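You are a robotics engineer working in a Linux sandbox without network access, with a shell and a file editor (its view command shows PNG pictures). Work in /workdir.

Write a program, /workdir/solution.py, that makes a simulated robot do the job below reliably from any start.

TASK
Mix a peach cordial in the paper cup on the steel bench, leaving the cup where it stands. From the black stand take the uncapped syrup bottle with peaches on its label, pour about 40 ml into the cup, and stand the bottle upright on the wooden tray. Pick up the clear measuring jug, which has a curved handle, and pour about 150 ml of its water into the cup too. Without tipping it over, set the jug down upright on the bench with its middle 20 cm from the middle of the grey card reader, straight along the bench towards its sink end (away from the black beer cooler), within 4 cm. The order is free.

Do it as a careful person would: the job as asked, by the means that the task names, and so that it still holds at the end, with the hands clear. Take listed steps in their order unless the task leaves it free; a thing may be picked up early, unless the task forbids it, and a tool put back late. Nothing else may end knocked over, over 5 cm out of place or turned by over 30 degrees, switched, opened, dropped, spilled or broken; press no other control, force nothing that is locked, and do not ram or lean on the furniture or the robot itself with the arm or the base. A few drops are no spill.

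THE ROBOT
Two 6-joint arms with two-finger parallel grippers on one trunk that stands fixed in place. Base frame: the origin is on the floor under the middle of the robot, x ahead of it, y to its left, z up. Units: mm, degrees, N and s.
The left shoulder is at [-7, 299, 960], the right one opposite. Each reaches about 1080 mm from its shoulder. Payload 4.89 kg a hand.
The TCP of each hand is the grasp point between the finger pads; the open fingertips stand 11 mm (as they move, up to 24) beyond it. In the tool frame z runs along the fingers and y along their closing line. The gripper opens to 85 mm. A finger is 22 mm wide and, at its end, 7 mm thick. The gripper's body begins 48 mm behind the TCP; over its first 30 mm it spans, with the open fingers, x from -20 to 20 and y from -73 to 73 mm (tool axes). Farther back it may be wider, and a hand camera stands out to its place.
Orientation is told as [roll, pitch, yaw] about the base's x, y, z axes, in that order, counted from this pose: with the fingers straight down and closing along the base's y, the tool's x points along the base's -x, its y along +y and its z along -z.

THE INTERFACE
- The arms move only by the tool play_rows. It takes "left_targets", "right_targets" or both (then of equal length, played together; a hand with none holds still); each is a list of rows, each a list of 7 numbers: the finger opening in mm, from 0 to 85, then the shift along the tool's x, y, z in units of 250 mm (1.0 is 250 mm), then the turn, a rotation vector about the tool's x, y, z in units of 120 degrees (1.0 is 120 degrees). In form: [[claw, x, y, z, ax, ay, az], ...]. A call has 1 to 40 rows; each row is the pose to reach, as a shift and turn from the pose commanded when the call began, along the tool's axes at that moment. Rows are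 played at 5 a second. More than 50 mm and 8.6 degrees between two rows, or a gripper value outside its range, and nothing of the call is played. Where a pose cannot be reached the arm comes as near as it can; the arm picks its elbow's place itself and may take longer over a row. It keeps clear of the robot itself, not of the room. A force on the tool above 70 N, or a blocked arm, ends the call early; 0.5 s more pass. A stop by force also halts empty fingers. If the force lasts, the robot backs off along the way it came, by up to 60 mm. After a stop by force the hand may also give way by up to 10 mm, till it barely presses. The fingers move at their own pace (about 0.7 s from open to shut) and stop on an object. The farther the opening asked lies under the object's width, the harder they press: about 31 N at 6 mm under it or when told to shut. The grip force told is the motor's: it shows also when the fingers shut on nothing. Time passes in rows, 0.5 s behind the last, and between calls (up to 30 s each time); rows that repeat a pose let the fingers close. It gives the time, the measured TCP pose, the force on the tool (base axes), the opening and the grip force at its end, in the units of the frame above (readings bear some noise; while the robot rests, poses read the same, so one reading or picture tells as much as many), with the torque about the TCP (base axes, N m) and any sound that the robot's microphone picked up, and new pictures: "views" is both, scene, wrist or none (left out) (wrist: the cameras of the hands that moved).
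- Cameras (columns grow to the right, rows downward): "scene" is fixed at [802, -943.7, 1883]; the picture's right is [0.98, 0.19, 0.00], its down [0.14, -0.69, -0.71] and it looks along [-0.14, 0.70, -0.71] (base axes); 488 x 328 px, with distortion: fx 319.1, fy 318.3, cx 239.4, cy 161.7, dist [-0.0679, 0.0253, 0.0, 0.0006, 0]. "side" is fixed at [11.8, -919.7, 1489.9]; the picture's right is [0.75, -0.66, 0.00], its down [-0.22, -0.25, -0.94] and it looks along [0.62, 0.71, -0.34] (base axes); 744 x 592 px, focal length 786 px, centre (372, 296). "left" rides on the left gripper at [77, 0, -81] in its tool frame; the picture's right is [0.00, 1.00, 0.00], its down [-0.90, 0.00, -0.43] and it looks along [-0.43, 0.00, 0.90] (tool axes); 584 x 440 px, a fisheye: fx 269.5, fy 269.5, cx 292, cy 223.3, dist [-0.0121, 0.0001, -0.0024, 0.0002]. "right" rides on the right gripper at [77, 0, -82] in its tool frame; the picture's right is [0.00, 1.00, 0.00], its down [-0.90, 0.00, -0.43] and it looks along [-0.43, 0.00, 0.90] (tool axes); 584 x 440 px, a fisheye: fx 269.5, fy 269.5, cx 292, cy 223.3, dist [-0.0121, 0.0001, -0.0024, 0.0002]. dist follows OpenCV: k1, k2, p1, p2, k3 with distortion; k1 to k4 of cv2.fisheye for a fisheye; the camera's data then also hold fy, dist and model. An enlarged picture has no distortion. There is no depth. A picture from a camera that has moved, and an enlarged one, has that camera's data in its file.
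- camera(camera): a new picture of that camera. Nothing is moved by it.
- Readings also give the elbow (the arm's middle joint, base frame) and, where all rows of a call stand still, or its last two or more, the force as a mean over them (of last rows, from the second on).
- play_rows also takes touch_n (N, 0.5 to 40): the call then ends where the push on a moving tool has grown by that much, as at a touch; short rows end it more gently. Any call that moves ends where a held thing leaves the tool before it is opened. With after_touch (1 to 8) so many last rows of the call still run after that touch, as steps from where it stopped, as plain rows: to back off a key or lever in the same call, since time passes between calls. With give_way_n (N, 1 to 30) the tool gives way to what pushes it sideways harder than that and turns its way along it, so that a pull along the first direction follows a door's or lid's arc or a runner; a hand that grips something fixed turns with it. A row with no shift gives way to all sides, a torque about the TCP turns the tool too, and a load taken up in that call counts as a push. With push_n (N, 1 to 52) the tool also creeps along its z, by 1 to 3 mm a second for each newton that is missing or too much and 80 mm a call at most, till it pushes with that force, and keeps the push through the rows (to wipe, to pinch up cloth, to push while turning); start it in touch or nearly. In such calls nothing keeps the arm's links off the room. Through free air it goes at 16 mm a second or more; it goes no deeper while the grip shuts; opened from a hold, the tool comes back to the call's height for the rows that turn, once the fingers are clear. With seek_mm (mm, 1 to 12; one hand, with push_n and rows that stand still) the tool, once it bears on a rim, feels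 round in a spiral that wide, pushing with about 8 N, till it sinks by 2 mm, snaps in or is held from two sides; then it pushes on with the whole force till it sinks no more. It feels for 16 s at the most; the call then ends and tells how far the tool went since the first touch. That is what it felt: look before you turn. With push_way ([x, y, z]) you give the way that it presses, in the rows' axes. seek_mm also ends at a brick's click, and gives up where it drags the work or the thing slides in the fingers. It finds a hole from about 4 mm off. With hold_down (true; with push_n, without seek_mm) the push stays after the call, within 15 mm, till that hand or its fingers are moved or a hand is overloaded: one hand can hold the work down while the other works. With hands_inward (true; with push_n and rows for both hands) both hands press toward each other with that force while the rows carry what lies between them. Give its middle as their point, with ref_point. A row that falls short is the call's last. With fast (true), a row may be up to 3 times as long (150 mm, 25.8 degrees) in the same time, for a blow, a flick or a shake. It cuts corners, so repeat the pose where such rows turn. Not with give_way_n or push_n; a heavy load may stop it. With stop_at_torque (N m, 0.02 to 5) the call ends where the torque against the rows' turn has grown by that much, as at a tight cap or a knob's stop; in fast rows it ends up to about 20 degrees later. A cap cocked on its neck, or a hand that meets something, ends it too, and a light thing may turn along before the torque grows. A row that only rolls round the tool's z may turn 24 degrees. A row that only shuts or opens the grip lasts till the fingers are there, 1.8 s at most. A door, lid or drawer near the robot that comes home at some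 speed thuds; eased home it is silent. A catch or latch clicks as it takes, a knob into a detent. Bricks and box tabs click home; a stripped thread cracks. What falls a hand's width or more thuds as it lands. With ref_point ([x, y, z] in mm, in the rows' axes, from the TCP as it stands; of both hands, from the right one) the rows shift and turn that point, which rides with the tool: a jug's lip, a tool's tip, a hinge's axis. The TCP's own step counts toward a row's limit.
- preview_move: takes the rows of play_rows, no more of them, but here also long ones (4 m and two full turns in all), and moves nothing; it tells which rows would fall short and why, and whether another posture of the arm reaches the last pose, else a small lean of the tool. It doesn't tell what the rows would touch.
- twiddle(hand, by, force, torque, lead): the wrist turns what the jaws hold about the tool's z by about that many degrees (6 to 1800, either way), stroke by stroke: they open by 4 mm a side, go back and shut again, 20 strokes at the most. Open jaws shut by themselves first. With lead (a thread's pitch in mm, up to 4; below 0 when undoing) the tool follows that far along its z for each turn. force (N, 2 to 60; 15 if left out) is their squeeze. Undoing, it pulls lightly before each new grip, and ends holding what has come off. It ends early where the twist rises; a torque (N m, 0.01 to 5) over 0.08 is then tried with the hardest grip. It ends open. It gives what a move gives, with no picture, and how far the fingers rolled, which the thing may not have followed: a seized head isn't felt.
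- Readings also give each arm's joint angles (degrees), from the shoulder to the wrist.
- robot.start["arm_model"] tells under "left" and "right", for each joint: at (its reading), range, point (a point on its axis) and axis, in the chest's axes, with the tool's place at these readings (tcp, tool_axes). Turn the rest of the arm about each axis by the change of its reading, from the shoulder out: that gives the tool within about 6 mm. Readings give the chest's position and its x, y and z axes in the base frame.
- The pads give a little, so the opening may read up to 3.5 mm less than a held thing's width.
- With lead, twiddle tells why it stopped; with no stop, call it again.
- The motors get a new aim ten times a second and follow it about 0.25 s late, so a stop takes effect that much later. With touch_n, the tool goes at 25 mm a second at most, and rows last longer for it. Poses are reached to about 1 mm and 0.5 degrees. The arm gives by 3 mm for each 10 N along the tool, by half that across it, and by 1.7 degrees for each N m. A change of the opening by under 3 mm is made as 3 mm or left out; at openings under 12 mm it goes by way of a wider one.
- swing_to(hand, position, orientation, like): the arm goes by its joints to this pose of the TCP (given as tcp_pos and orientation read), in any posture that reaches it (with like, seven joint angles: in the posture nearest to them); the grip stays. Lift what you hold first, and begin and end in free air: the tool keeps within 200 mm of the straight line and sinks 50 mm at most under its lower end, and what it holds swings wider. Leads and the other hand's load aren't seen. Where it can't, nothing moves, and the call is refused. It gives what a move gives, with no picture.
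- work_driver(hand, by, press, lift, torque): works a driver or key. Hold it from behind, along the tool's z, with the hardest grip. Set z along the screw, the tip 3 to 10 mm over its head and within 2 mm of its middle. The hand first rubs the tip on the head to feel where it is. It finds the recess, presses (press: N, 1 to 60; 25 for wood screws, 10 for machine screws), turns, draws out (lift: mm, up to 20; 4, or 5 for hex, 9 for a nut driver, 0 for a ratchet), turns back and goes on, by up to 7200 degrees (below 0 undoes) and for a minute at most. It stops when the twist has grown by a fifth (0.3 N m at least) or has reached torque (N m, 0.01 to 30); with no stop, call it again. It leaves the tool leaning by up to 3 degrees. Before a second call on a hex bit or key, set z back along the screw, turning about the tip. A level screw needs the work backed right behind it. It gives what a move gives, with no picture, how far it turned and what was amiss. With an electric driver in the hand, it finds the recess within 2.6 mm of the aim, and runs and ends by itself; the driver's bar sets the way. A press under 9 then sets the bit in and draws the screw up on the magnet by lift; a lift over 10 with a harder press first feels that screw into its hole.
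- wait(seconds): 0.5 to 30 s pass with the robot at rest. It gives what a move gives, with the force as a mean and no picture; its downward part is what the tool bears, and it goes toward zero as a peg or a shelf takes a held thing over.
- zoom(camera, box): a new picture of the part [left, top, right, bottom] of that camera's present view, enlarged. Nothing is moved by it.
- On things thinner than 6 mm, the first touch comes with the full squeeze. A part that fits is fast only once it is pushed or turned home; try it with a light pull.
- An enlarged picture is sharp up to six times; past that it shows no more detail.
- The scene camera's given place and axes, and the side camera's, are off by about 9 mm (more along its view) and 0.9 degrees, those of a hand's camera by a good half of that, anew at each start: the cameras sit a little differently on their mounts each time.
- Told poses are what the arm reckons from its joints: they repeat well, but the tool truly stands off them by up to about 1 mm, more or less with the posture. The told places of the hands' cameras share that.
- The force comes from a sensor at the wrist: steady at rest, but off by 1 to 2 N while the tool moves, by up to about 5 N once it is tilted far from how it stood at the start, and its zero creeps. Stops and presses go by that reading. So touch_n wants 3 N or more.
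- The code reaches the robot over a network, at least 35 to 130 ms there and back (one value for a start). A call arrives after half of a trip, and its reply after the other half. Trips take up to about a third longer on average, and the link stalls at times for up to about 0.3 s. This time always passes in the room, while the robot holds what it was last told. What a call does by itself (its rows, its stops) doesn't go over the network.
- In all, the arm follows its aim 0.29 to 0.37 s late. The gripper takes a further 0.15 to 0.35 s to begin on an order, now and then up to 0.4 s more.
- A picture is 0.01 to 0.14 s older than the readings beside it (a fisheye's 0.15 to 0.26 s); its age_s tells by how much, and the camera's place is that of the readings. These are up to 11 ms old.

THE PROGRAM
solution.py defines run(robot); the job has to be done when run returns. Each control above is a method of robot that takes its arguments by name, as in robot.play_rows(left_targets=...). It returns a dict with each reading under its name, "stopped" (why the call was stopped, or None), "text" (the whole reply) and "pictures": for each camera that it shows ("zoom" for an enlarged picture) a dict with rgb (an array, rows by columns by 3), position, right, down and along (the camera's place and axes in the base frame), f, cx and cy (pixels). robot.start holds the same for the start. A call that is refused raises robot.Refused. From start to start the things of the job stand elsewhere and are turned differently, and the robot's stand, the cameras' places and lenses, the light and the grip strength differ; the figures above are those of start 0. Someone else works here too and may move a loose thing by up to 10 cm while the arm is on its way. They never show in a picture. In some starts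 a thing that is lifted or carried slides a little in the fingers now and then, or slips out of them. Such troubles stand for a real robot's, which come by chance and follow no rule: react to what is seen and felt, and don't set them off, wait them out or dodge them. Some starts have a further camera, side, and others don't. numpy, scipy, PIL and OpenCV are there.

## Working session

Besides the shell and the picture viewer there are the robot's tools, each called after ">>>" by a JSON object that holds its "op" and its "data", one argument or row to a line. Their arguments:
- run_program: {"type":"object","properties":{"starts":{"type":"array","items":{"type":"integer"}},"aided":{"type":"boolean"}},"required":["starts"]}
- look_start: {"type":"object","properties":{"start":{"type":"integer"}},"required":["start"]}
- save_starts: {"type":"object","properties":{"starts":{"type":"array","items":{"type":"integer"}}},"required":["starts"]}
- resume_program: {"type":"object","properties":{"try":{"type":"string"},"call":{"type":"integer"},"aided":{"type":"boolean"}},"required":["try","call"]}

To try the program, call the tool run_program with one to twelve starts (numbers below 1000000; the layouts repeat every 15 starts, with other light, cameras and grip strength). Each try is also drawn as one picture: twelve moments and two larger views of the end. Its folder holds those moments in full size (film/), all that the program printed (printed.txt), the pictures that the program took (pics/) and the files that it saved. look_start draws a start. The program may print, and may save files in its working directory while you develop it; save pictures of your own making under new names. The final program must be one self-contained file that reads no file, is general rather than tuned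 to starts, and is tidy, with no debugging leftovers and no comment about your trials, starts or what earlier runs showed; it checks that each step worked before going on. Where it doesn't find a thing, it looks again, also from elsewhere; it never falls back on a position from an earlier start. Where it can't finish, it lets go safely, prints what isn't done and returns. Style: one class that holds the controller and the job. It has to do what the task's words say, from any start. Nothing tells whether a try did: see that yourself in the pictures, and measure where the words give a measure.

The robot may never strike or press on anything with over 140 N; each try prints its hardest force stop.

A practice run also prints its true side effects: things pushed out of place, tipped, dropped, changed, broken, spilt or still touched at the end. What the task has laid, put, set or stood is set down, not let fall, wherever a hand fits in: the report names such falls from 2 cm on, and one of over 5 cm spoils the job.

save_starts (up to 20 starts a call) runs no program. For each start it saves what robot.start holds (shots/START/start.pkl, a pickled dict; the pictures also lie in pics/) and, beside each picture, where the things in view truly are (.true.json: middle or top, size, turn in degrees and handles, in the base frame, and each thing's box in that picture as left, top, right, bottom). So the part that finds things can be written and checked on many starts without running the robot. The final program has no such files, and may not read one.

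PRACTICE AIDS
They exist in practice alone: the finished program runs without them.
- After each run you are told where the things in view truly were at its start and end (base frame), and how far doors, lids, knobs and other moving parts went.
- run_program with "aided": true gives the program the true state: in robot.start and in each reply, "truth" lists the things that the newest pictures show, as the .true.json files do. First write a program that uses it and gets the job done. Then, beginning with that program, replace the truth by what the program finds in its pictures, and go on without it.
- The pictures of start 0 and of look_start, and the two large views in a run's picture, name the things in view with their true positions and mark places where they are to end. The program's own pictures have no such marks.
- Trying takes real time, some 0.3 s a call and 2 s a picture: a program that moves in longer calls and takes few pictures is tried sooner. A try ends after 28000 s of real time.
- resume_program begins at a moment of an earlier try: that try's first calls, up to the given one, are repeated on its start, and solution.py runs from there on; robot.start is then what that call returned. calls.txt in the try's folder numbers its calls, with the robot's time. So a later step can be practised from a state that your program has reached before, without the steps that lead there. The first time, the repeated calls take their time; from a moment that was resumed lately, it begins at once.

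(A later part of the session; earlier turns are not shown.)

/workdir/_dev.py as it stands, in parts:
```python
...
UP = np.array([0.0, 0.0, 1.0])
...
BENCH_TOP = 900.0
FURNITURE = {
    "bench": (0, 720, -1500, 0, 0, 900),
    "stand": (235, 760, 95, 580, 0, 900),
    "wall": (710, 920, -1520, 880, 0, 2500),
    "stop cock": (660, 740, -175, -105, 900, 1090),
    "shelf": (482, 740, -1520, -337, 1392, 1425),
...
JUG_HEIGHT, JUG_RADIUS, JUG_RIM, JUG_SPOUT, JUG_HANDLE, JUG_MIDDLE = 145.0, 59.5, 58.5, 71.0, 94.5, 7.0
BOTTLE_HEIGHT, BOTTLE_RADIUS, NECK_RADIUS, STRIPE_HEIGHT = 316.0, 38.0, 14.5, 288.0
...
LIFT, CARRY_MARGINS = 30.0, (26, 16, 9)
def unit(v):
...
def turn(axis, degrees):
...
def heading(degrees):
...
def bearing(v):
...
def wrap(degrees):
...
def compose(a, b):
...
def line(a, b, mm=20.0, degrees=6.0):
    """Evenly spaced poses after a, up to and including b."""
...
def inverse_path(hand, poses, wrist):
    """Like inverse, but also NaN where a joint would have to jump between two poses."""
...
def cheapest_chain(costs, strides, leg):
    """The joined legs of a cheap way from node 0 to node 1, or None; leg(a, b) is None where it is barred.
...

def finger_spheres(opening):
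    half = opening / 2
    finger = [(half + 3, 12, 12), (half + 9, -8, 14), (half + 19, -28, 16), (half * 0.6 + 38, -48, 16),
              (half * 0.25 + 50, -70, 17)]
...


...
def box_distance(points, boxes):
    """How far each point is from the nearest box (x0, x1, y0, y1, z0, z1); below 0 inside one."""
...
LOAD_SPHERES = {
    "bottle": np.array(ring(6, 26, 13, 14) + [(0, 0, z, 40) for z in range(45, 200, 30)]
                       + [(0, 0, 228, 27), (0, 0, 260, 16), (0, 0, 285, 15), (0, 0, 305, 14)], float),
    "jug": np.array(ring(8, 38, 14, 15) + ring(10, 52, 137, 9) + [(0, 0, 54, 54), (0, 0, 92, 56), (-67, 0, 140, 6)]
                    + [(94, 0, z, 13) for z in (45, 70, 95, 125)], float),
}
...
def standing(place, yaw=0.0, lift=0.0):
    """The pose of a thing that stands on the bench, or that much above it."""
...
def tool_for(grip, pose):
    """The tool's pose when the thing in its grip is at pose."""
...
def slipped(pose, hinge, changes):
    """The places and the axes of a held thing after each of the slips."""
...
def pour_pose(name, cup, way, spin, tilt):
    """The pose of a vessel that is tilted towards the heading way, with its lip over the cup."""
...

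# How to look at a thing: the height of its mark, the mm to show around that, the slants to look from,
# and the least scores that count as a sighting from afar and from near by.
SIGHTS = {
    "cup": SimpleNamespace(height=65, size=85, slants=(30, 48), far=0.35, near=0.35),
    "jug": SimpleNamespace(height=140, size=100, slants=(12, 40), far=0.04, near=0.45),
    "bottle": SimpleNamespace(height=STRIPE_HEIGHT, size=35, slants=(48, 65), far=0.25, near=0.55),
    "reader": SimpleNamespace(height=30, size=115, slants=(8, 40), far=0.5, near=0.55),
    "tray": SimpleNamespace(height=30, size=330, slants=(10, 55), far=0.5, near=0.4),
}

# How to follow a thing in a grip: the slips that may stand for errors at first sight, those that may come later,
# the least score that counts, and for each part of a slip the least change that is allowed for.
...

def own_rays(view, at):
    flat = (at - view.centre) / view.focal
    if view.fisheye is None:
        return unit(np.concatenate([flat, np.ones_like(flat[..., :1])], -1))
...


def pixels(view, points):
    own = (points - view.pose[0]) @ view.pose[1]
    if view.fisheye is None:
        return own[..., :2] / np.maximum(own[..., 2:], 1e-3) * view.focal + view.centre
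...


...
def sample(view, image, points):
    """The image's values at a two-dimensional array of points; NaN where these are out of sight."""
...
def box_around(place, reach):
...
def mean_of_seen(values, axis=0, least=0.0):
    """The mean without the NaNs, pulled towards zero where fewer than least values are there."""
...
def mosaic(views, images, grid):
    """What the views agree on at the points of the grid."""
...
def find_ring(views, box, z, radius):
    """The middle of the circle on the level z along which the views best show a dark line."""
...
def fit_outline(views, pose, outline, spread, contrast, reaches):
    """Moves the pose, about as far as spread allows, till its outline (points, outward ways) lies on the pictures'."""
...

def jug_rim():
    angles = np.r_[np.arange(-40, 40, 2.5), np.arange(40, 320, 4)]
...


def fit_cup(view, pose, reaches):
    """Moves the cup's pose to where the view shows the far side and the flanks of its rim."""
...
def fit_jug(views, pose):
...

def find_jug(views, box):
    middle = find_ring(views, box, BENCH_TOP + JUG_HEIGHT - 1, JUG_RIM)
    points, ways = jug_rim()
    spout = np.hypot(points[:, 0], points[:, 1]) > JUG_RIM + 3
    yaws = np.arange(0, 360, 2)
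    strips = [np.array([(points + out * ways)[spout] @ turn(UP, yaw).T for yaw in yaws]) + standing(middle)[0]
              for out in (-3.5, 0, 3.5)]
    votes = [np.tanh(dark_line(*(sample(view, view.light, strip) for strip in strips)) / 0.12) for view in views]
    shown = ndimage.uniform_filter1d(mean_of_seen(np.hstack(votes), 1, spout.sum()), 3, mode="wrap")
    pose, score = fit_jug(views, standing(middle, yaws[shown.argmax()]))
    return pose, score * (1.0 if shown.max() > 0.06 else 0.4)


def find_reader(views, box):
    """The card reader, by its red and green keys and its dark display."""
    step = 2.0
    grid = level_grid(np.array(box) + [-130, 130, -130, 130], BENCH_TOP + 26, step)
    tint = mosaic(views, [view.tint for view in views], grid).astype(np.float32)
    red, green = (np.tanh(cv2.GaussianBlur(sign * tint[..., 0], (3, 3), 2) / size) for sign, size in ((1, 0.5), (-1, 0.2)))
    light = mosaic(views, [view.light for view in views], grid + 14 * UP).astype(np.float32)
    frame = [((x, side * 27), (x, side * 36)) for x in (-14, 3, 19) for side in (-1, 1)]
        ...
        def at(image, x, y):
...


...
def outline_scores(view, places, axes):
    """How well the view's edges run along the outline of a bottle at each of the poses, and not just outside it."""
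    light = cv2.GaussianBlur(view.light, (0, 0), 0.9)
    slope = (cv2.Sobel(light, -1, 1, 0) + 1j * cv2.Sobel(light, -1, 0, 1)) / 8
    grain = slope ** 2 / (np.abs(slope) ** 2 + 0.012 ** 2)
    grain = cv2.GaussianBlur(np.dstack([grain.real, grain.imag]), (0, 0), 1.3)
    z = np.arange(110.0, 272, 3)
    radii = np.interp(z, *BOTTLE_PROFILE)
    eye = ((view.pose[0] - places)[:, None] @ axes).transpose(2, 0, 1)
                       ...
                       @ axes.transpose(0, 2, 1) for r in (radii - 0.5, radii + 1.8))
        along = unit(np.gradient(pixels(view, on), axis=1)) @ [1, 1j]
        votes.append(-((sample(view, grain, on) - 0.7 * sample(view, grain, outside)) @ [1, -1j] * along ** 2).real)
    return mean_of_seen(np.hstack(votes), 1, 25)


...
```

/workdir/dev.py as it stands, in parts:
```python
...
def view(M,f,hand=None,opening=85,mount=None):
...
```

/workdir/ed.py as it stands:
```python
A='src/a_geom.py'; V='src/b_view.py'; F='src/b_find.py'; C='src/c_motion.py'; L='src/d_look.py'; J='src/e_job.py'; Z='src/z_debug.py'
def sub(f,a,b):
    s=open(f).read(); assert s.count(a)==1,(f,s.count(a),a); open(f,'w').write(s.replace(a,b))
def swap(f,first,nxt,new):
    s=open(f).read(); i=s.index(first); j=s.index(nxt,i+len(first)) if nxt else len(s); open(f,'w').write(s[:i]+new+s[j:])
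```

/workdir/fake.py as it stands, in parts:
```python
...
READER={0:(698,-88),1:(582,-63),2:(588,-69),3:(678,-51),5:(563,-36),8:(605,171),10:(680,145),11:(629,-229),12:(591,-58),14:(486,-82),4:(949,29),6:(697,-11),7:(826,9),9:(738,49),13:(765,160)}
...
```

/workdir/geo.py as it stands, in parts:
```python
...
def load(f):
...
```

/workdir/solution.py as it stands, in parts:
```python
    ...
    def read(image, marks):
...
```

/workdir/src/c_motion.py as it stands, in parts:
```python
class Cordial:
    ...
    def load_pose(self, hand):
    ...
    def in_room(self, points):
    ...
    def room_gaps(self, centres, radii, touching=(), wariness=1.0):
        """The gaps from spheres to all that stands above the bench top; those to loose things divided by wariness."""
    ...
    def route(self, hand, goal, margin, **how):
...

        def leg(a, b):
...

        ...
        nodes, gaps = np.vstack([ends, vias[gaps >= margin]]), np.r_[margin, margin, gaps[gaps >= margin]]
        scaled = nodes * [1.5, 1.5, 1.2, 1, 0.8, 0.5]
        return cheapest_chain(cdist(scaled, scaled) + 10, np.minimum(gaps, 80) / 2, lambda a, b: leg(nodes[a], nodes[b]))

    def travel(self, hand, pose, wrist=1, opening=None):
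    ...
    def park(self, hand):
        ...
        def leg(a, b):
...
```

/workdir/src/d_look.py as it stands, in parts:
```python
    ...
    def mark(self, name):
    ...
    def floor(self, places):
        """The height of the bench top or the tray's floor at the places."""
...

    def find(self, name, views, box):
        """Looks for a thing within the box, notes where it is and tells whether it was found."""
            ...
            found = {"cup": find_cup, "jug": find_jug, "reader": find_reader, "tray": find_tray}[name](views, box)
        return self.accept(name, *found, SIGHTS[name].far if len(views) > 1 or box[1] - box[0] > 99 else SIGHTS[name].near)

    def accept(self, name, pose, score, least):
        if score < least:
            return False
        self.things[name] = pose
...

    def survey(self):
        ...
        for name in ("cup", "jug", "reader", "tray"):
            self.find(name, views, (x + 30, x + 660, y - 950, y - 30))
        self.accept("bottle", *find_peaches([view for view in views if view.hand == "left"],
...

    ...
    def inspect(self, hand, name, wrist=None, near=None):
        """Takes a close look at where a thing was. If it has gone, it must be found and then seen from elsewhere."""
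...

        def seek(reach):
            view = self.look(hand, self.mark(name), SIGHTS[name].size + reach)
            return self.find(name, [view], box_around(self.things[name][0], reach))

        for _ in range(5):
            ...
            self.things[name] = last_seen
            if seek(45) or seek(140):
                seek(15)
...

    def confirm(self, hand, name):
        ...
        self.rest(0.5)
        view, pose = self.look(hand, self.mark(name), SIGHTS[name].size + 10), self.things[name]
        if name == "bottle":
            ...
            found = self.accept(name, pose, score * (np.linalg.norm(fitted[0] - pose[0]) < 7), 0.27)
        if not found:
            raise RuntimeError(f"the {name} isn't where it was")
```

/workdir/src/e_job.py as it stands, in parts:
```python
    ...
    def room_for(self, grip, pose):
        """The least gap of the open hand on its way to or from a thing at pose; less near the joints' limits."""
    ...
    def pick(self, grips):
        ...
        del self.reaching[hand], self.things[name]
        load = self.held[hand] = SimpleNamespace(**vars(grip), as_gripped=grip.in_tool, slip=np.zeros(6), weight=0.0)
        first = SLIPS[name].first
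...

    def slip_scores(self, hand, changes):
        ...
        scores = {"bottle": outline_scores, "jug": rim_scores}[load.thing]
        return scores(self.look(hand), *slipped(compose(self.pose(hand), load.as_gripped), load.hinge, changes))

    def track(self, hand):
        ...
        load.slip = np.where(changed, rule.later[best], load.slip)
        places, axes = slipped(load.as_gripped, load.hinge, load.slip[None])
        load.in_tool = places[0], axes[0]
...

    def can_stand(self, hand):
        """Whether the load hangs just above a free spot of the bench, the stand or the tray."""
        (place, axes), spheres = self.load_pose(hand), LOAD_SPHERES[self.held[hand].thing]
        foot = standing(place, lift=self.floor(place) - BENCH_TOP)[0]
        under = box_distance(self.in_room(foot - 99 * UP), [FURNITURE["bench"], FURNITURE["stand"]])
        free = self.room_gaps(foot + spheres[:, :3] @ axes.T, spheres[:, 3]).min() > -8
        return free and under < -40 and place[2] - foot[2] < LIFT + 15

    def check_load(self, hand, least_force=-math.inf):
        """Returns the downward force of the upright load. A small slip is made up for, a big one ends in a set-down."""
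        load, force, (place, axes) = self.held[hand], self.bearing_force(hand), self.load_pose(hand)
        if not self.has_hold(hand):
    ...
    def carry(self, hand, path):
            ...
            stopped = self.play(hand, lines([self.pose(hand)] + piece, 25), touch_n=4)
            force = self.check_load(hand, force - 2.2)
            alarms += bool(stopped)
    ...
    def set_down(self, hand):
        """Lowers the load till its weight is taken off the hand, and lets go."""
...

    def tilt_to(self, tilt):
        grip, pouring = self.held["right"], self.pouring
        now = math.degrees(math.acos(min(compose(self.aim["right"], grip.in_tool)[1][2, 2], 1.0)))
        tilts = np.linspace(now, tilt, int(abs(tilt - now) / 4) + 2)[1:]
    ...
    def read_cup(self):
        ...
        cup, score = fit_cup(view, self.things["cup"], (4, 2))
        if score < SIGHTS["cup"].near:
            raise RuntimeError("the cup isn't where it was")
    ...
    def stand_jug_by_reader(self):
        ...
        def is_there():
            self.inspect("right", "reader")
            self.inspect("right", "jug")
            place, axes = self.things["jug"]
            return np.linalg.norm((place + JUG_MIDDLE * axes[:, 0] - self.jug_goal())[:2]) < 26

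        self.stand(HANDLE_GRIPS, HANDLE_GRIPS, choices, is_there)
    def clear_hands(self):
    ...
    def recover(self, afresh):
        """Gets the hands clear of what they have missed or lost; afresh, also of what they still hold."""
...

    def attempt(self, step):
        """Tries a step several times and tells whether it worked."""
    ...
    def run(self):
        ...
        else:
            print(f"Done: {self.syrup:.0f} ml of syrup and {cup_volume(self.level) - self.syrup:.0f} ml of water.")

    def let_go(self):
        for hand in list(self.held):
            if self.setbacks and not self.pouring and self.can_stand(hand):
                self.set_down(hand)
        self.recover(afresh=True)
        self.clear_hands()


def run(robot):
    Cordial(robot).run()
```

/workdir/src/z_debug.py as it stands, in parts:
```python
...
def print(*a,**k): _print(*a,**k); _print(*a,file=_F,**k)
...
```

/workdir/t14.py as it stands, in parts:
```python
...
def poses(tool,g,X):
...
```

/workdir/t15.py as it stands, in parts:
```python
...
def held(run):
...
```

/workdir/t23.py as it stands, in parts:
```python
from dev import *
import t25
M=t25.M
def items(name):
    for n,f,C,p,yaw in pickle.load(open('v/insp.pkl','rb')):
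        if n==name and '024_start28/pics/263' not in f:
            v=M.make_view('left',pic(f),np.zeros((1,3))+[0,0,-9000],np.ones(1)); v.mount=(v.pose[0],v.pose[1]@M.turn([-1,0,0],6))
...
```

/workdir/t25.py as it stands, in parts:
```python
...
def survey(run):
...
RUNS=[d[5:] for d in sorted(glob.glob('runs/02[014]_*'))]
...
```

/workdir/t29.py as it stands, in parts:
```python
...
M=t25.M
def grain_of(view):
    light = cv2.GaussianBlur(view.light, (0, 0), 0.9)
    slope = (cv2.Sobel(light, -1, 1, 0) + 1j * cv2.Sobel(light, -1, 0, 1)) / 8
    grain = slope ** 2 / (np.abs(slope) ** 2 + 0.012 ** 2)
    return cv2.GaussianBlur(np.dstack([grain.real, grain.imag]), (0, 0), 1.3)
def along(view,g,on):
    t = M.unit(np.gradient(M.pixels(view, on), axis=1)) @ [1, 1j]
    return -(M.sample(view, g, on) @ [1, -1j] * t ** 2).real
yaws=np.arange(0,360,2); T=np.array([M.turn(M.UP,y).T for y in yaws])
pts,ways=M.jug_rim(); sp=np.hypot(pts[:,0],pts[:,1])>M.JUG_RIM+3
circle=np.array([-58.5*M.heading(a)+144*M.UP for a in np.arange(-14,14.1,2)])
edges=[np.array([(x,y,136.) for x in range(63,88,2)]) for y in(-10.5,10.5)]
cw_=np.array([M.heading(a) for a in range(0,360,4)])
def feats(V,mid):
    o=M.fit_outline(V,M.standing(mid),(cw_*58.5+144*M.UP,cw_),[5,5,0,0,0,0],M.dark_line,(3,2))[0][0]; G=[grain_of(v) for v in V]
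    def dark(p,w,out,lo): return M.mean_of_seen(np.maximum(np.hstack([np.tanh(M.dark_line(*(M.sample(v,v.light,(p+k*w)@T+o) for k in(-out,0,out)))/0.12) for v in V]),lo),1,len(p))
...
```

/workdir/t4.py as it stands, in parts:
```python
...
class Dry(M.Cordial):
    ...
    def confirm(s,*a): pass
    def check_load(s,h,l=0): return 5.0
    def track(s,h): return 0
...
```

```bash
cd /workdir && python - <<'E'
from ed import *
swap(F,'def find_jug(','def find_reader','''def find_jug(views, box):
    """The jug, by its rim; its turn by the spout, the gap that this leaves in the circle, and the handle's edges."""
    ways = np.array([heading(angle) for angle in range(0, 360, 4)])
    circle = JUG_RIM * ways + (JUG_HEIGHT - 1) * UP
    middle = standing(find_ring(views, box, BENCH_TOP + JUG_HEIGHT - 1, JUG_RIM))
    place = fit_outline(views, middle, (circle, ways), [5, 5, 0, 0, 0, 0], dark_line, (3, 2))[0][0]
    rim = jug_rim()[0]
    marks = [(1.0, rim[np.hypot(rim[:, 0], rim[:, 1]) > JUG_RIM + 3]), (-0.5, circle[42:49])]
    marks += [(0.5, np.array([(x, y, JUG_HEIGHT - 9) for x in range(63, 88, 2)])) for y in (-10.5, 10.5)]
    yaws, grains = np.arange(0, 360, 2), [grain_of(view) for view in views]
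    shown = np.zeros(len(yaws))
    for weight, curve in marks:
        curves = place + np.array([curve @ turn(UP, yaw).T for yaw in yaws])
        votes = [runs_along(view, grain, curves) for view, grain in zip(views, grains)]
        shown += weight * ndimage.uniform_filter1d(mean_of_seen(np.hstack(votes), 1, len(curve)), 3, mode="wrap")
    pose, score = fit_jug(views, standing(place, yaws[shown.argmax()]))
    return pose, score * (1.0 if shown.max() > 0.45 else 0.4)


''')
sub(F,'''def jug_rim():''','''def grain_of(view):
    """The way that edges run at each pixel, as a vector at twice their angle, the longer the clearer they are."""
    light = cv2.GaussianBlur(view.light, (0, 0), 0.9)
    slope = (cv2.Sobel(light, -1, 1, 0) + 1j * cv2.Sobel(light, -1, 0, 1)) / 8
    grain = slope ** 2 / (np.abs(slope) ** 2 + 0.012 ** 2)
    return cv2.GaussianBlur(np.dstack([grain.real, grain.imag]), (0, 0), 1.3)


def runs_along(view, grain, curves):
    """For each point of each curve, from 1 where the view's edges run along the curve to -1 where they cross it."""
    along = unit(np.gradient(pixels(view, curves), axis=1)) @ [1, 1j]
    return -(sample(view, grain, curves) @ [1, -1j] * along ** 2).real


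def jug_rim():''')
sub(F,'''    light = cv2.GaussianBlur(view.light, (0, 0), 0.9)
    slope = (cv2.Sobel(light, -1, 1, 0) + 1j * cv2.Sobel(light, -1, 0, 1)) / 8
    grain = slope ** 2 / (np.abs(slope) ** 2 + 0.012 ** 2)
    grain = cv2.GaussianBlur(np.dstack([grain.real, grain.imag]), (0, 0), 1.3)
    z = np.arange(110.0, 272, 3)
''','''    grain, z = grain_of(view), np.arange(110.0, 272, 3)
''')
sub(F,'''        along = unit(np.gradient(pixels(view, on), axis=1)) @ [1, 1j]
        votes.append(-((sample(view, grain, on) - 0.7 * sample(view, grain, outside)) @ [1, -1j] * along ** 2).real)
''','''        votes.append(runs_along(view, grain, on) - 0.7 * runs_along(view, grain, outside))
''')
E
cat > t31.py <<'E'
from t23 import *
R=[]
for f,v,p,yaw in items('jug'):
    P,s=M.find_jug([v],M.box_around(p,15)); r=(np.linalg.norm((P[0]-p)[:2]),abs(M.wrap(M.bearing(P[1][:,0])-yaw)),100*s); R.append(r)
    if r[1]>4 or s<0.5: print(f[5:],np.array(r))
print(np.percentile(R,[0,10,50,90,100],axis=0)); R=[]
for run in t25.RUNS:
    V,Tr,box=t25.survey(run); j=Tr['measuring jug']; P,s=M.find_jug(V,box)
    R.append((np.linalg.norm((P[0]-np.array(j['centre'])+14.7*M.heading(j['yaw']))[:2]),abs(M.wrap(M.bearing(P[1][:,0])-j['yaw'])),100*s))
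print(np.percentile(R,[0,10,50,90,100],axis=0))
E
OMP_NUM_THREADS=1 timeout 570 python t31.py
```

```text
024_start35/pics/405_zoom.png [ 4.8  4.7 68.6]
024_start35/pics/408_zoom.png [ 4.8  5.5 63.7]
[[  0.2   0.   57.8]
 [  0.7   0.   67.7]
 [  2.    0.4  91.7]
 [  3.3   2.7  99. ]
 [  5.5   5.5 100. ]]
[[ 0.2  0.1 16.2]
 [ 0.4  0.2 22.3]
 [ 0.9  0.7 41.9]
 [ 1.6  2.  56.2]
 [ 2.4  3.4 71.2]]
```

```bash
cd /workdir && python - <<'E'
from ed import *
swap(A,'# How to look at a thing','# How to follow','''# How to look at a thing: the height of its mark, the mm to show around that, the slants to look from,
# and the least scores that count as a sighting from afar, from near by, and where it has just been seen.
SIGHTS = {
    "cup": SimpleNamespace(height=65, size=85, slants=(33, 50), far=0.35, near=0.45, again=0.35),
    "jug": SimpleNamespace(height=140, size=100, slants=(12, 40), far=0.08, near=0.45, again=0.27),
    "bottle": SimpleNamespace(height=STRIPE_HEIGHT, size=35, slants=(48, 65), far=0.25, near=0.55, again=0.42),
    "reader": SimpleNamespace(height=30, size=115, slants=(8, 40), far=0.5, near=0.55),
    "tray": SimpleNamespace(height=30, size=330, slants=(10, 55), far=0.5, near=0.4),
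}

''')
sub(L,'def find(self, name, views, box):','def find(self, name, views, box, least):')
sub(L,'''        return self.accept(name, *found, SIGHTS[name].far if len(views) > 1 or box[1] - box[0] > 99 else SIGHTS[name].near)''','''        return self.accept(name, *found, least)''')
sub(L,'''self.find(name, views, (x + 30, x + 660, y - 950, y - 30))''','''self.find(name, views, (x + 30, x + 660, y - 950, y - 30), SIGHTS[name].far)''')
sub(L,'''        self.inspect("right", "jug")
''','''        self.inspect("right", "jug")
        self.park("right")
        self.inspect("left", "cup")
''')
sub(L,'''        def seek(reach):
            view = self.look(hand, self.mark(name), SIGHTS[name].size + reach)
            return self.find(name, [view], box_around(self.things[name][0], reach))
''','''        def seek(reach, least=SIGHTS[name].near):
            view = self.look(hand, self.mark(name), SIGHTS[name].size + reach)
            return self.find(name, [view], box_around(self.things[name][0], reach), least)
''')
sub(L,'if seek(45) or seek(140):','if seek(45) or seek(140, SIGHTS[name].far):')
swap(L,'''        view, pose = self.look(hand, self.mark(name), SIGHTS[name].size + 10)''','''        if not found:''','''        pose, least = self.things[name], SIGHTS[name].again
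        view = self.look(hand, self.mark(name), SIGHTS[name].size + 10)
        if name == "bottle":
            found = self.find(name, [view], box_around(pose[0], 10), least)
        elif name == "cup":
            found = self.accept(name, *fit_cup(view, pose, (8, 4, 2)), least)
        else:
            fitted, score = fit_jug([view], pose)
            found = self.accept(name, pose, score * (np.linalg.norm(fitted[0] - pose[0]) < 7), least)
''')
sub(J,'if score < SIGHTS["cup"].near:','if score < SIGHTS["cup"].again:')
sub(J,'as_gripped=grip.in_tool, slip','grip=grip, slip')
sub(J,'compose(self.pose(hand), load.as_gripped)','compose(self.pose(hand), load.grip.in_tool)')
sub(J,'slipped(load.as_gripped,','slipped(load.grip.in_tool,')
swap(J,'    def can_stand','    def check_load','''    def can_stand(self, hand):
        """Whether the load hangs just above a free spot to stand on; the jug with room to be taken again."""
        load, (place, axes) = self.held[hand], self.load_pose(hand)
        foot = standing(place, lift=self.floor(place) - BENCH_TOP)[0]
        under = box_distance(self.in_room(foot - 99 * UP), [FURNITURE["bench"], FURNITURE["stand"]])
        spheres = LOAD_SPHERES[load.thing]
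        free = self.room_gaps(foot + spheres[:, :3] @ axes.T, spheres[:, 3]).min() > -8
        room = load.thing != "jug" or self.room_for(load.grip, standing(foot, bearing(axes[:, 0]))) > 14
        return free and room and under < -45 and place[2] - foot[2] < LIFT + 15

''')
sub(J,'self.check_load(hand, force - 2.2)','self.check_load(hand, force - 0.55 * load.weight)')
E
grep -n "as_gripped" src/*.py t*.py | head; (OMP_NUM_THREADS=1 timeout 560 python t4.py 1 0 1 2 3 4 5 6 7 > v/d1.txt 2>&1 &  OMP_NUM_THREADS=1 timeout 560 python t4.py 1 8 9 10 11 12 13 14 > v/d2.txt 2>&1; wait); cat v/d1.txt v/d2.txt | cut -c1-260
```

```text
== 0
Done: 50 ml of syrup and 159 ml of water.
    707 rows 13 s carry20z30 | put bottle [590. 160.] 0 room 99 | way 340,90 | carry62z90 | put bottle [ 960. -475.] 20 room 47 | carry40z30 | way 120,180 | carry29z30 | put jug [ 694. -282.] -60 room 65
== 1
Done: 50 ml of syrup and 159 ml of water.
    703 rows 13 s carry21z30 | put bottle [590. 160.] -0 room 99 | way 310,90 | carry58z90 | put bottle [ 926. -500.] -30 room 51 | carry35z30 | way 120,180 | carry22z30 | put jug [ 578. -258.] -50 room 51
== 2
Done: 50 ml of syrup and 159 ml of water.
    688 rows 15 s carry22z30 | put bottle [815. 170.] -0 room 133 | way 170,-90 | carry44z90 | put bottle [ 998. -336.] 30 room 48 | carry32z30 | way 10,180 | carry35z30 | put jug [ 595. -271.] 160 room 55
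== 3
Done: 50 ml of syrup and 159 ml of water.
    713 rows 14 s carry17z30 | put bottle [815. 210.] 20 room 90 | carry9z30 | way 170,-90 | carry54z90 | put bottle [ 987. -404.] 30 room 48 | carry30z30 | way 10,180 | carry35z30 | put jug [ 684. -254.] 150 room 61
== 4
Done: 50 ml of syrup and 159 ml of water.
    680 rows 14 s carry20z30 | put bottle [590. 160.] 0 room 99 | carry14z30 | way 350,90 | carry54z120 | put bottle [ 960. -475.] 20 room 47 | carry19z30 | way 100,180 | carry17z30 | put jug [ 953. -165.] -120 room 20
== 5
Done: 50 ml of syrup and 159 ml of water.
    683 rows 19 s carry15z30 | put bottle [770. 160.] 20 room 64 | carry10z30 | way 180,-90 | carry50z90 | put bottle [ 966. -410.] 30 room 49 | carry35z30 | way 30,180 | carry32z30 | put jug [ 570. -236.] 180 room 66
== 6
Done: 50 ml of syrup and 159 ml of water.
    732 rows 16 s carry33z30 | put bottle [ 860. -115.] -20 room 82 | carry48z60 | way 350,90 | carry75z90 | put bottle [ 917. -541.] -10 room 46 | carry17z30 | way 20,180 | carry29z30 | put jug [ 704. -212.] 170 room 63
== 7
Done: 50 ml of syrup and 159 ml of water.
    674 rows 19 s carry18z30 | put bottle [680. 110.] 0 room 130 | carry11z30 | way 190,-90 | carry49z90 | put bottle [ 960. -525.] 20 room 47 | carry32z30 | way 120,180 | carry22z30 | put jug [ 824. -184.] -70 room 12
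== 8
Done: 50 ml of syrup and 159 ml of water.
    702 rows 19 s carry25z30 | put bottle [765.  70.] -0 room 132 | carry24z30 | way 290,90 | carry67z90 | put bottle [ 925. -469.] -40 room 51 | carry26z30 | way 110,180 | carry19z30 | put jug [598. -27.] -20 room 62
== 9
Done: 50 ml of syrup and 159 ml of water.
    697 rows 17 s carry33z30 | put bottle [500. -20.] -20 room 108 | way 100,-90 | carry50z90 | put bottle [ 934. -456.] -40 room 46 | carry44z30 | way 290,180 | carry49z30 | put jug [ 736. -158.] 70 room 12
== 10
Done: 50 ml of syrup and 159 ml of water.
    790 rows 25 s carry20z30 | put bottle [440. 210.] -0 room 64 | way 290,90 | carry58z90 | put bottle [ 813. -360.] -30 room 48 | carry20z30 | way 120,180 | put jug [ 530. -105.] -40 room 48 | carry19z30 | put jug [682. -48.] -110 room 37
== 11
Done: 50 ml of syrup and 159 ml of water.
    710 rows 16 s carry20z30 | put bottle [815. 115.] 20 room 58 | way 170,-90 | carry50z90 | put bottle [ 960. -475.] 30 room 49 | carry41z30 | way 10,180 | carry44z30 | put jug [ 634. -433.] 140 room 51
== 12
Done: 50 ml of syrup and 159 ml of water.
    728 rows 16 s carry35z30 | put bottle [815. -70.] 0 room 106 | way 120,-90 | carry38z120 | put bottle [ 884. -513.] 10 room 46 | carry42z30 | way 140,180 | carry26z30 | put jug [ 586. -254.] -40 room 63
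== 13
Done: 50 ml of syrup and 159 ml of water.
    725 rows 24 s carry58z30 | put bottle [590.  30.] 0 room 77 | way 110,-90 | carry41z120 | put bottle [ 926. -366.] -0 room 44 | carry43z90 | way 200,180 | carry29z90 | put jug [753. -22.] -50 room 18
== 14
Done: 50 ml of syrup and 159 ml of water.
    656 rows 19 s carry16z30 | put bottle [675. 210.] 20 room 62 | carry13z30 | way 190,-90 | carry47z90 | put bottle [ 910. -425.] 30 room 49 | carry32z30 | way 40,180 | carry28z30 | put jug [ 493. -281.] -170 room 62
```

```bash
cd /workdir && (for j in 2 3 4; do OMP_NUM_THREADS=1 timeout 1500 python t4.py $j 0 1 2 3 4 5 6 7 8 9 10 11 12 13 14; done > v/d3.txt 2>&1 &) ; sleep 3; sh mk.sh; cat mk.sh; awk 'length>120{print FILENAME":"FNR": "length": "$0}' src/{a_geom,b_view,b_find,c_motion,d_look,e_job}.py; python - <<'E'
import ast,re
s=open('/workdir/solution.py').read(); t=ast.parse(s)
names=[]
for n in ast.walk(t):
    if isinstance(n,ast.FunctionDef): names.append((n.name,ast.get_docstring(n) is None,len(n.body)))
for n in t.body:
    if isinstance(n,ast.Assign):
        for x in ast.walk(n.targets[0]):
            if isinstance(x,ast.Name): names.append((x.id,False,0))
    if isinstance(n,(ast.Import,ast.ImportFrom)):
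        for a in n.names: names.append((a.asname or a.name,False,0))
print('unused',[n for n,_,_ in names if len(re.findall(r'\b'+n+r'\b',s))<2])
print('no doc',[n for n,d,k in names if d and k>2])
print(len(s.split('\n')))
E
python -m pyflakes solution.py 2>&1 | head
```

```text
1824 solution.py
cd /workdir; cat src/a_geom.py src/b_view.py src/b_find.py src/c_motion.py src/d_look.py src/e_job.py $(for x in "$@"; do echo src/$x.py; done) > solution.py; python -m py_compile solution.py && wc -l solution.py
src/b_find.py:86: 123:     strips = [cv2.remap(light, np.float32(at[:, None] + ((offsets + side * width) * per_mm)[..., None] * normals[:, None]),
src/b_find.py:227: 123:     red, green = (np.tanh(cv2.GaussianBlur(sign * tint[..., 0], (3, 3), 2) / size) for sign, size in ((1, 0.5), (-1, 0.2)))
src/b_find.py:237: 122:             display = np.mean([np.tanh((at(light, *outside) - at(light, *inside)) / 0.6) for inside, outside in frame], 0)
src/b_find.py:248: 122:     found = cv2.morphologyEx(cv2.morphologyEx(found, cv2.MORPH_CLOSE, np.ones((5, 5))), cv2.MORPH_OPEN, np.ones((15, 15)))
src/b_find.py:277: 124:     colours = [sample(view, np.clip(((view.tint - [0.32, 0.08]) / [0.15, 0.12]).min(axis=2), 0, 1), grid) for view in views]
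src/c_motion.py:167: 121:         return cheapest_chain(cdist(scaled, scaled) + 10, np.minimum(gaps, 80) / 2, lambda a, b: leg(nodes[a], nodes[b]))
src/c_motion.py:246: 126:                     return [compose(pose, grip.in_tool) for pose in line(tool_for(grip, start), poses(ends)[0], 10, 3) + path]
src/e_job.py:222: 124:             q = inverse_path("right", [tool_for(grip, pour_pose(name, cup, way, spin, tilt)) for tilt in tilts], grip.wrist)
src/e_job.py:249: 122:                 plans.append(SimpleNamespace(merit=totals.max(), way=way, spin=spin, watch=watches[free[totals.argmax()]],
unused ['__init__']
no doc ['finger_spheres', 'own_rays', 'pixels', 'jug_rim', 'residuals', 'brown', 'cover', '__init__', 'accept', 'tilt_to', 'stand_bottle_on_tray', 'stand_jug_by_reader', 'run', 'let_go', 'leg', 'leg', 'choices', 'is_there', 'is_there']
1825
python3.13: No module named pyflakes
```

```bash
cd /workdir && python - <<'E'
from ed import *
sub(F,'''    strips = [cv2.remap(light, np.float32(at[:, None] + ((offsets + side * width) * per_mm)[..., None] * normals[:, None]),
                        None, cv2.INTER_LINEAR, borderValue=math.nan) for side in (-1, 0, 1)]
''','''    across = [at[:, None] + ((offsets + side * width) * per_mm)[..., None] * normals[:, None] for side in (-1, 0, 1)]
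    strips = [cv2.remap(light, np.float32(strip), None, cv2.INTER_LINEAR, borderValue=math.nan) for strip in across]
''')
sub(F,'''    tint = mosaic(views, [view.tint for view in views], grid).astype(np.float32)
    red, green = (np.tanh(cv2.GaussianBlur(sign * tint[..., 0], (3, 3), 2) / size) for sign, size in ((1, 0.5), (-1, 0.2)))
''','''    tint = cv2.GaussianBlur(mosaic(views, [view.tint[..., 0] for view in views], grid).astype(np.float32), (3, 3), 2)
    red, green = np.tanh(tint / 0.5), np.tanh(-tint / 0.2)
''')
sub(F,'''            display = np.mean([np.tanh((at(light, *outside) - at(light, *inside)) / 0.6) for inside, outside in frame], 0)
''','''            display = np.mean([np.tanh((at(light, *outer) - at(light, *inner)) / 0.6) for inner, outer in frame], 0)
''')
sub(F,'''    found = cv2.morphologyEx(cv2.morphologyEx(found, cv2.MORPH_CLOSE, np.ones((5, 5))), cv2.MORPH_OPEN, np.ones((15, 15)))
''','''    found = cv2.morphologyEx(found, cv2.MORPH_CLOSE, np.ones((5, 5)))
    found = cv2.morphologyEx(found, cv2.MORPH_OPEN, np.ones((15, 15)))
''')
sub(F,'''    colours = [sample(view, np.clip(((view.tint - [0.32, 0.08]) / [0.15, 0.12]).min(axis=2), 0, 1), grid) for view in views]
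''','''    peachy = [np.clip(((view.tint - [0.32, 0.08]) / [0.15, 0.12]).min(axis=2), 0, 1) for view in views]
    colours = [sample(view, image, grid) for view, image in zip(views, peachy)]
''')
sub(C,'''        scaled = nodes * [1.5, 1.5, 1.2, 1, 0.8, 0.5]
        return cheapest_chain(cdist(scaled, scaled) + 10, np.minimum(gaps, 80) / 2, lambda a, b: leg(nodes[a], nodes[b]))
''','''        scaled, strides = nodes * [1.5, 1.5, 1.2, 1, 0.8, 0.5], np.minimum(gaps, 80) / 2
        return cheapest_chain(cdist(scaled, scaled) + 10, strides, lambda a, b: leg(nodes[a], nodes[b]))
''')
sub(C,'''                    return [compose(pose, grip.in_tool) for pose in line(tool_for(grip, start), poses(ends)[0], 10, 3) + path]
''','''                    righting = line(tool_for(grip, start), poses(ends)[0], 10, 3)
                    return [compose(pose, grip.in_tool) for pose in righting + path]
''')
sub(J,'''            q = inverse_path("right", [tool_for(grip, pour_pose(name, cup, way, spin, tilt)) for tilt in tilts], grip.wrist)
''','''            poses = [tool_for(grip, pour_pose(name, cup, way, spin, tilt)) for tilt in tilts]
            q = inverse_path("right", poses, grip.wrist)
''')
sub(J,'''                plans.append(SimpleNamespace(merit=totals.max(), way=way, spin=spin, watch=watches[free[totals.argmax()]],
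                                             start=pour_pose(name, cup, way, spin, 0), dry_light=None))
''','''                plans.append(SimpleNamespace(merit=totals.max(), way=way, spin=spin, dry_light=None,
                                             start=pour_pose(name, cup, way, spin, 0),
                                             watch=watches[free[totals.argmax()]]))
''')
sub(A,'def finger_spheres(opening):\n','def finger_spheres(opening):\n    """Spheres (x, y, z, radius) in the tool\'s frame that cover both fingers."""\n')
sub(V,'def own_rays(view, at):\n','def own_rays(view, at):\n    """The directions of pixels in the camera\'s own axes."""\n')
sub(V,'def pixels(view, points):\n','def pixels(view, points):\n    """Where points of the base frame show in a view."""\n')
sub(F,'def jug_rim():\n','def jug_rim():\n    """Points along the jug\'s rim and spout, and the outward way at each."""\n')
sub(L,'    def accept(self, name, pose, score, least):\n','    def accept(self, name, pose, score, least):\n        """Notes a sighting if it is good enough. A bottle in the row on the stand is no longer part of that row."""\n')
sub(J,'    def tilt_to(self, tilt):\n','    def tilt_to(self, tilt):\n        """Tilts the vessel along the planned pour, its lip staying over the cup."""\n')
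sub(J,'''    def let_go(self):
        for hand in list(self.held):
            if self.setbacks and not self.pouring and self.can_stand(hand):
                self.set_down(hand)
        self.recover(afresh=True)
        self.clear_hands()
''','')
sub(J,'''    def attempt(self, step):''','''    def let_go(self):
        """After a step that failed for good: stands what is held on a free spot, or else where it hangs."""
        for hand in list(self.held):
            if self.setbacks and not self.pouring and self.can_stand(hand):
                self.set_down(hand)
        self.recover(afresh=True)
        self.clear_hands()

    def attempt(self, step):''')
sub(J,'''ml of water.")

''','''ml of water.")
''')
E
sh mk.sh z_debug; tail -n 30 src/e_job.py; cat > t32.py <<'E'
from t25 import *
from fake import READER
for run in RUNS[::3]:
    V,T,box=survey(run); P,s=M.find_reader(V,box); print(run,(P[0][:2]-READER[int(run.split('start')[1])%15]),round(s,2),end='; ')
E
cat v/d3.txt | cut -c1-200
```

```text
1902 solution.py
    def attempt(self, step):
        """Tries a step several times and tells whether it worked."""
        self.unfit = set()
        for self.setbacks in range(9):
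            try:
                if self.setbacks:
                    self.recover(afresh=self.setbacks % 4 == 0)
                step()
                return True
            except (RuntimeError, self.robot.Refused) as trouble:
                print(f"{step.__name__.replace('_', ' ')}: {trouble}")
        return False

    def run(self):
        steps = [self.add_syrup, self.stand_bottle_on_tray, self.add_water, self.stand_jug_by_reader, self.clear_hands]
        undone = list(steps)
        if self.attempt(self.get_ready) and self.attempt(self.survey):
            for step in steps:
                if self.attempt(step):
                    undone.remove(step)
                elif not self.attempt(self.let_go):
                    break
        if undone:
            print("Not done: " + ", ".join(step.__name__.replace("_", " ") for step in undone))
        else:
            print(f"Done: {self.syrup:.0f} ml of syrup and {cup_volume(self.level) - self.syrup:.0f} ml of water.")


def run(robot):
    Cordial(robot).run()
== 0
Done: 50 ml of syrup and 159 ml of water.
    791 rows 15 s carry25z30 | put bottle [500. 160.] -0 room 83 | way 320,90 | carry82z90 | put bottle [ 960. -475.] -10 room 46 | carry66z30 | way 190,180 | carry48z30 | put jug [ 693. -284.] -40 ro
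```

```bash
cd /workdir && python - <<'E'
from ed import *
sub(J,'except (RuntimeError, self.robot.Refused) as trouble:','except (RuntimeError, ValueError, LookupError, self.robot.Refused) as trouble:')
E
sh mk.sh z_debug; OMP_NUM_THREADS=1 timeout 500 python t32.py
```

```text
1902 solution.py
020_start10 [ 0. -1.] 0.84; 020_start4 [-1.  1.] 0.78; 020_start8 [-1. -3.] 0.77; 021_start16 [-2.  1.] 0.81; 021_start20 [ 3. -2.] 0.78; 021_start27 [-1.  0.] 0.82; 021_start38 [ 1. -1.] 0.78; 024_start19 [-1.  3.] 0.78; 024_start24 [ 0. -5.] 0.84; 024_start28 [1. 0.] 0.78; 024_start34 [-1.  1.] 0.77; 
```

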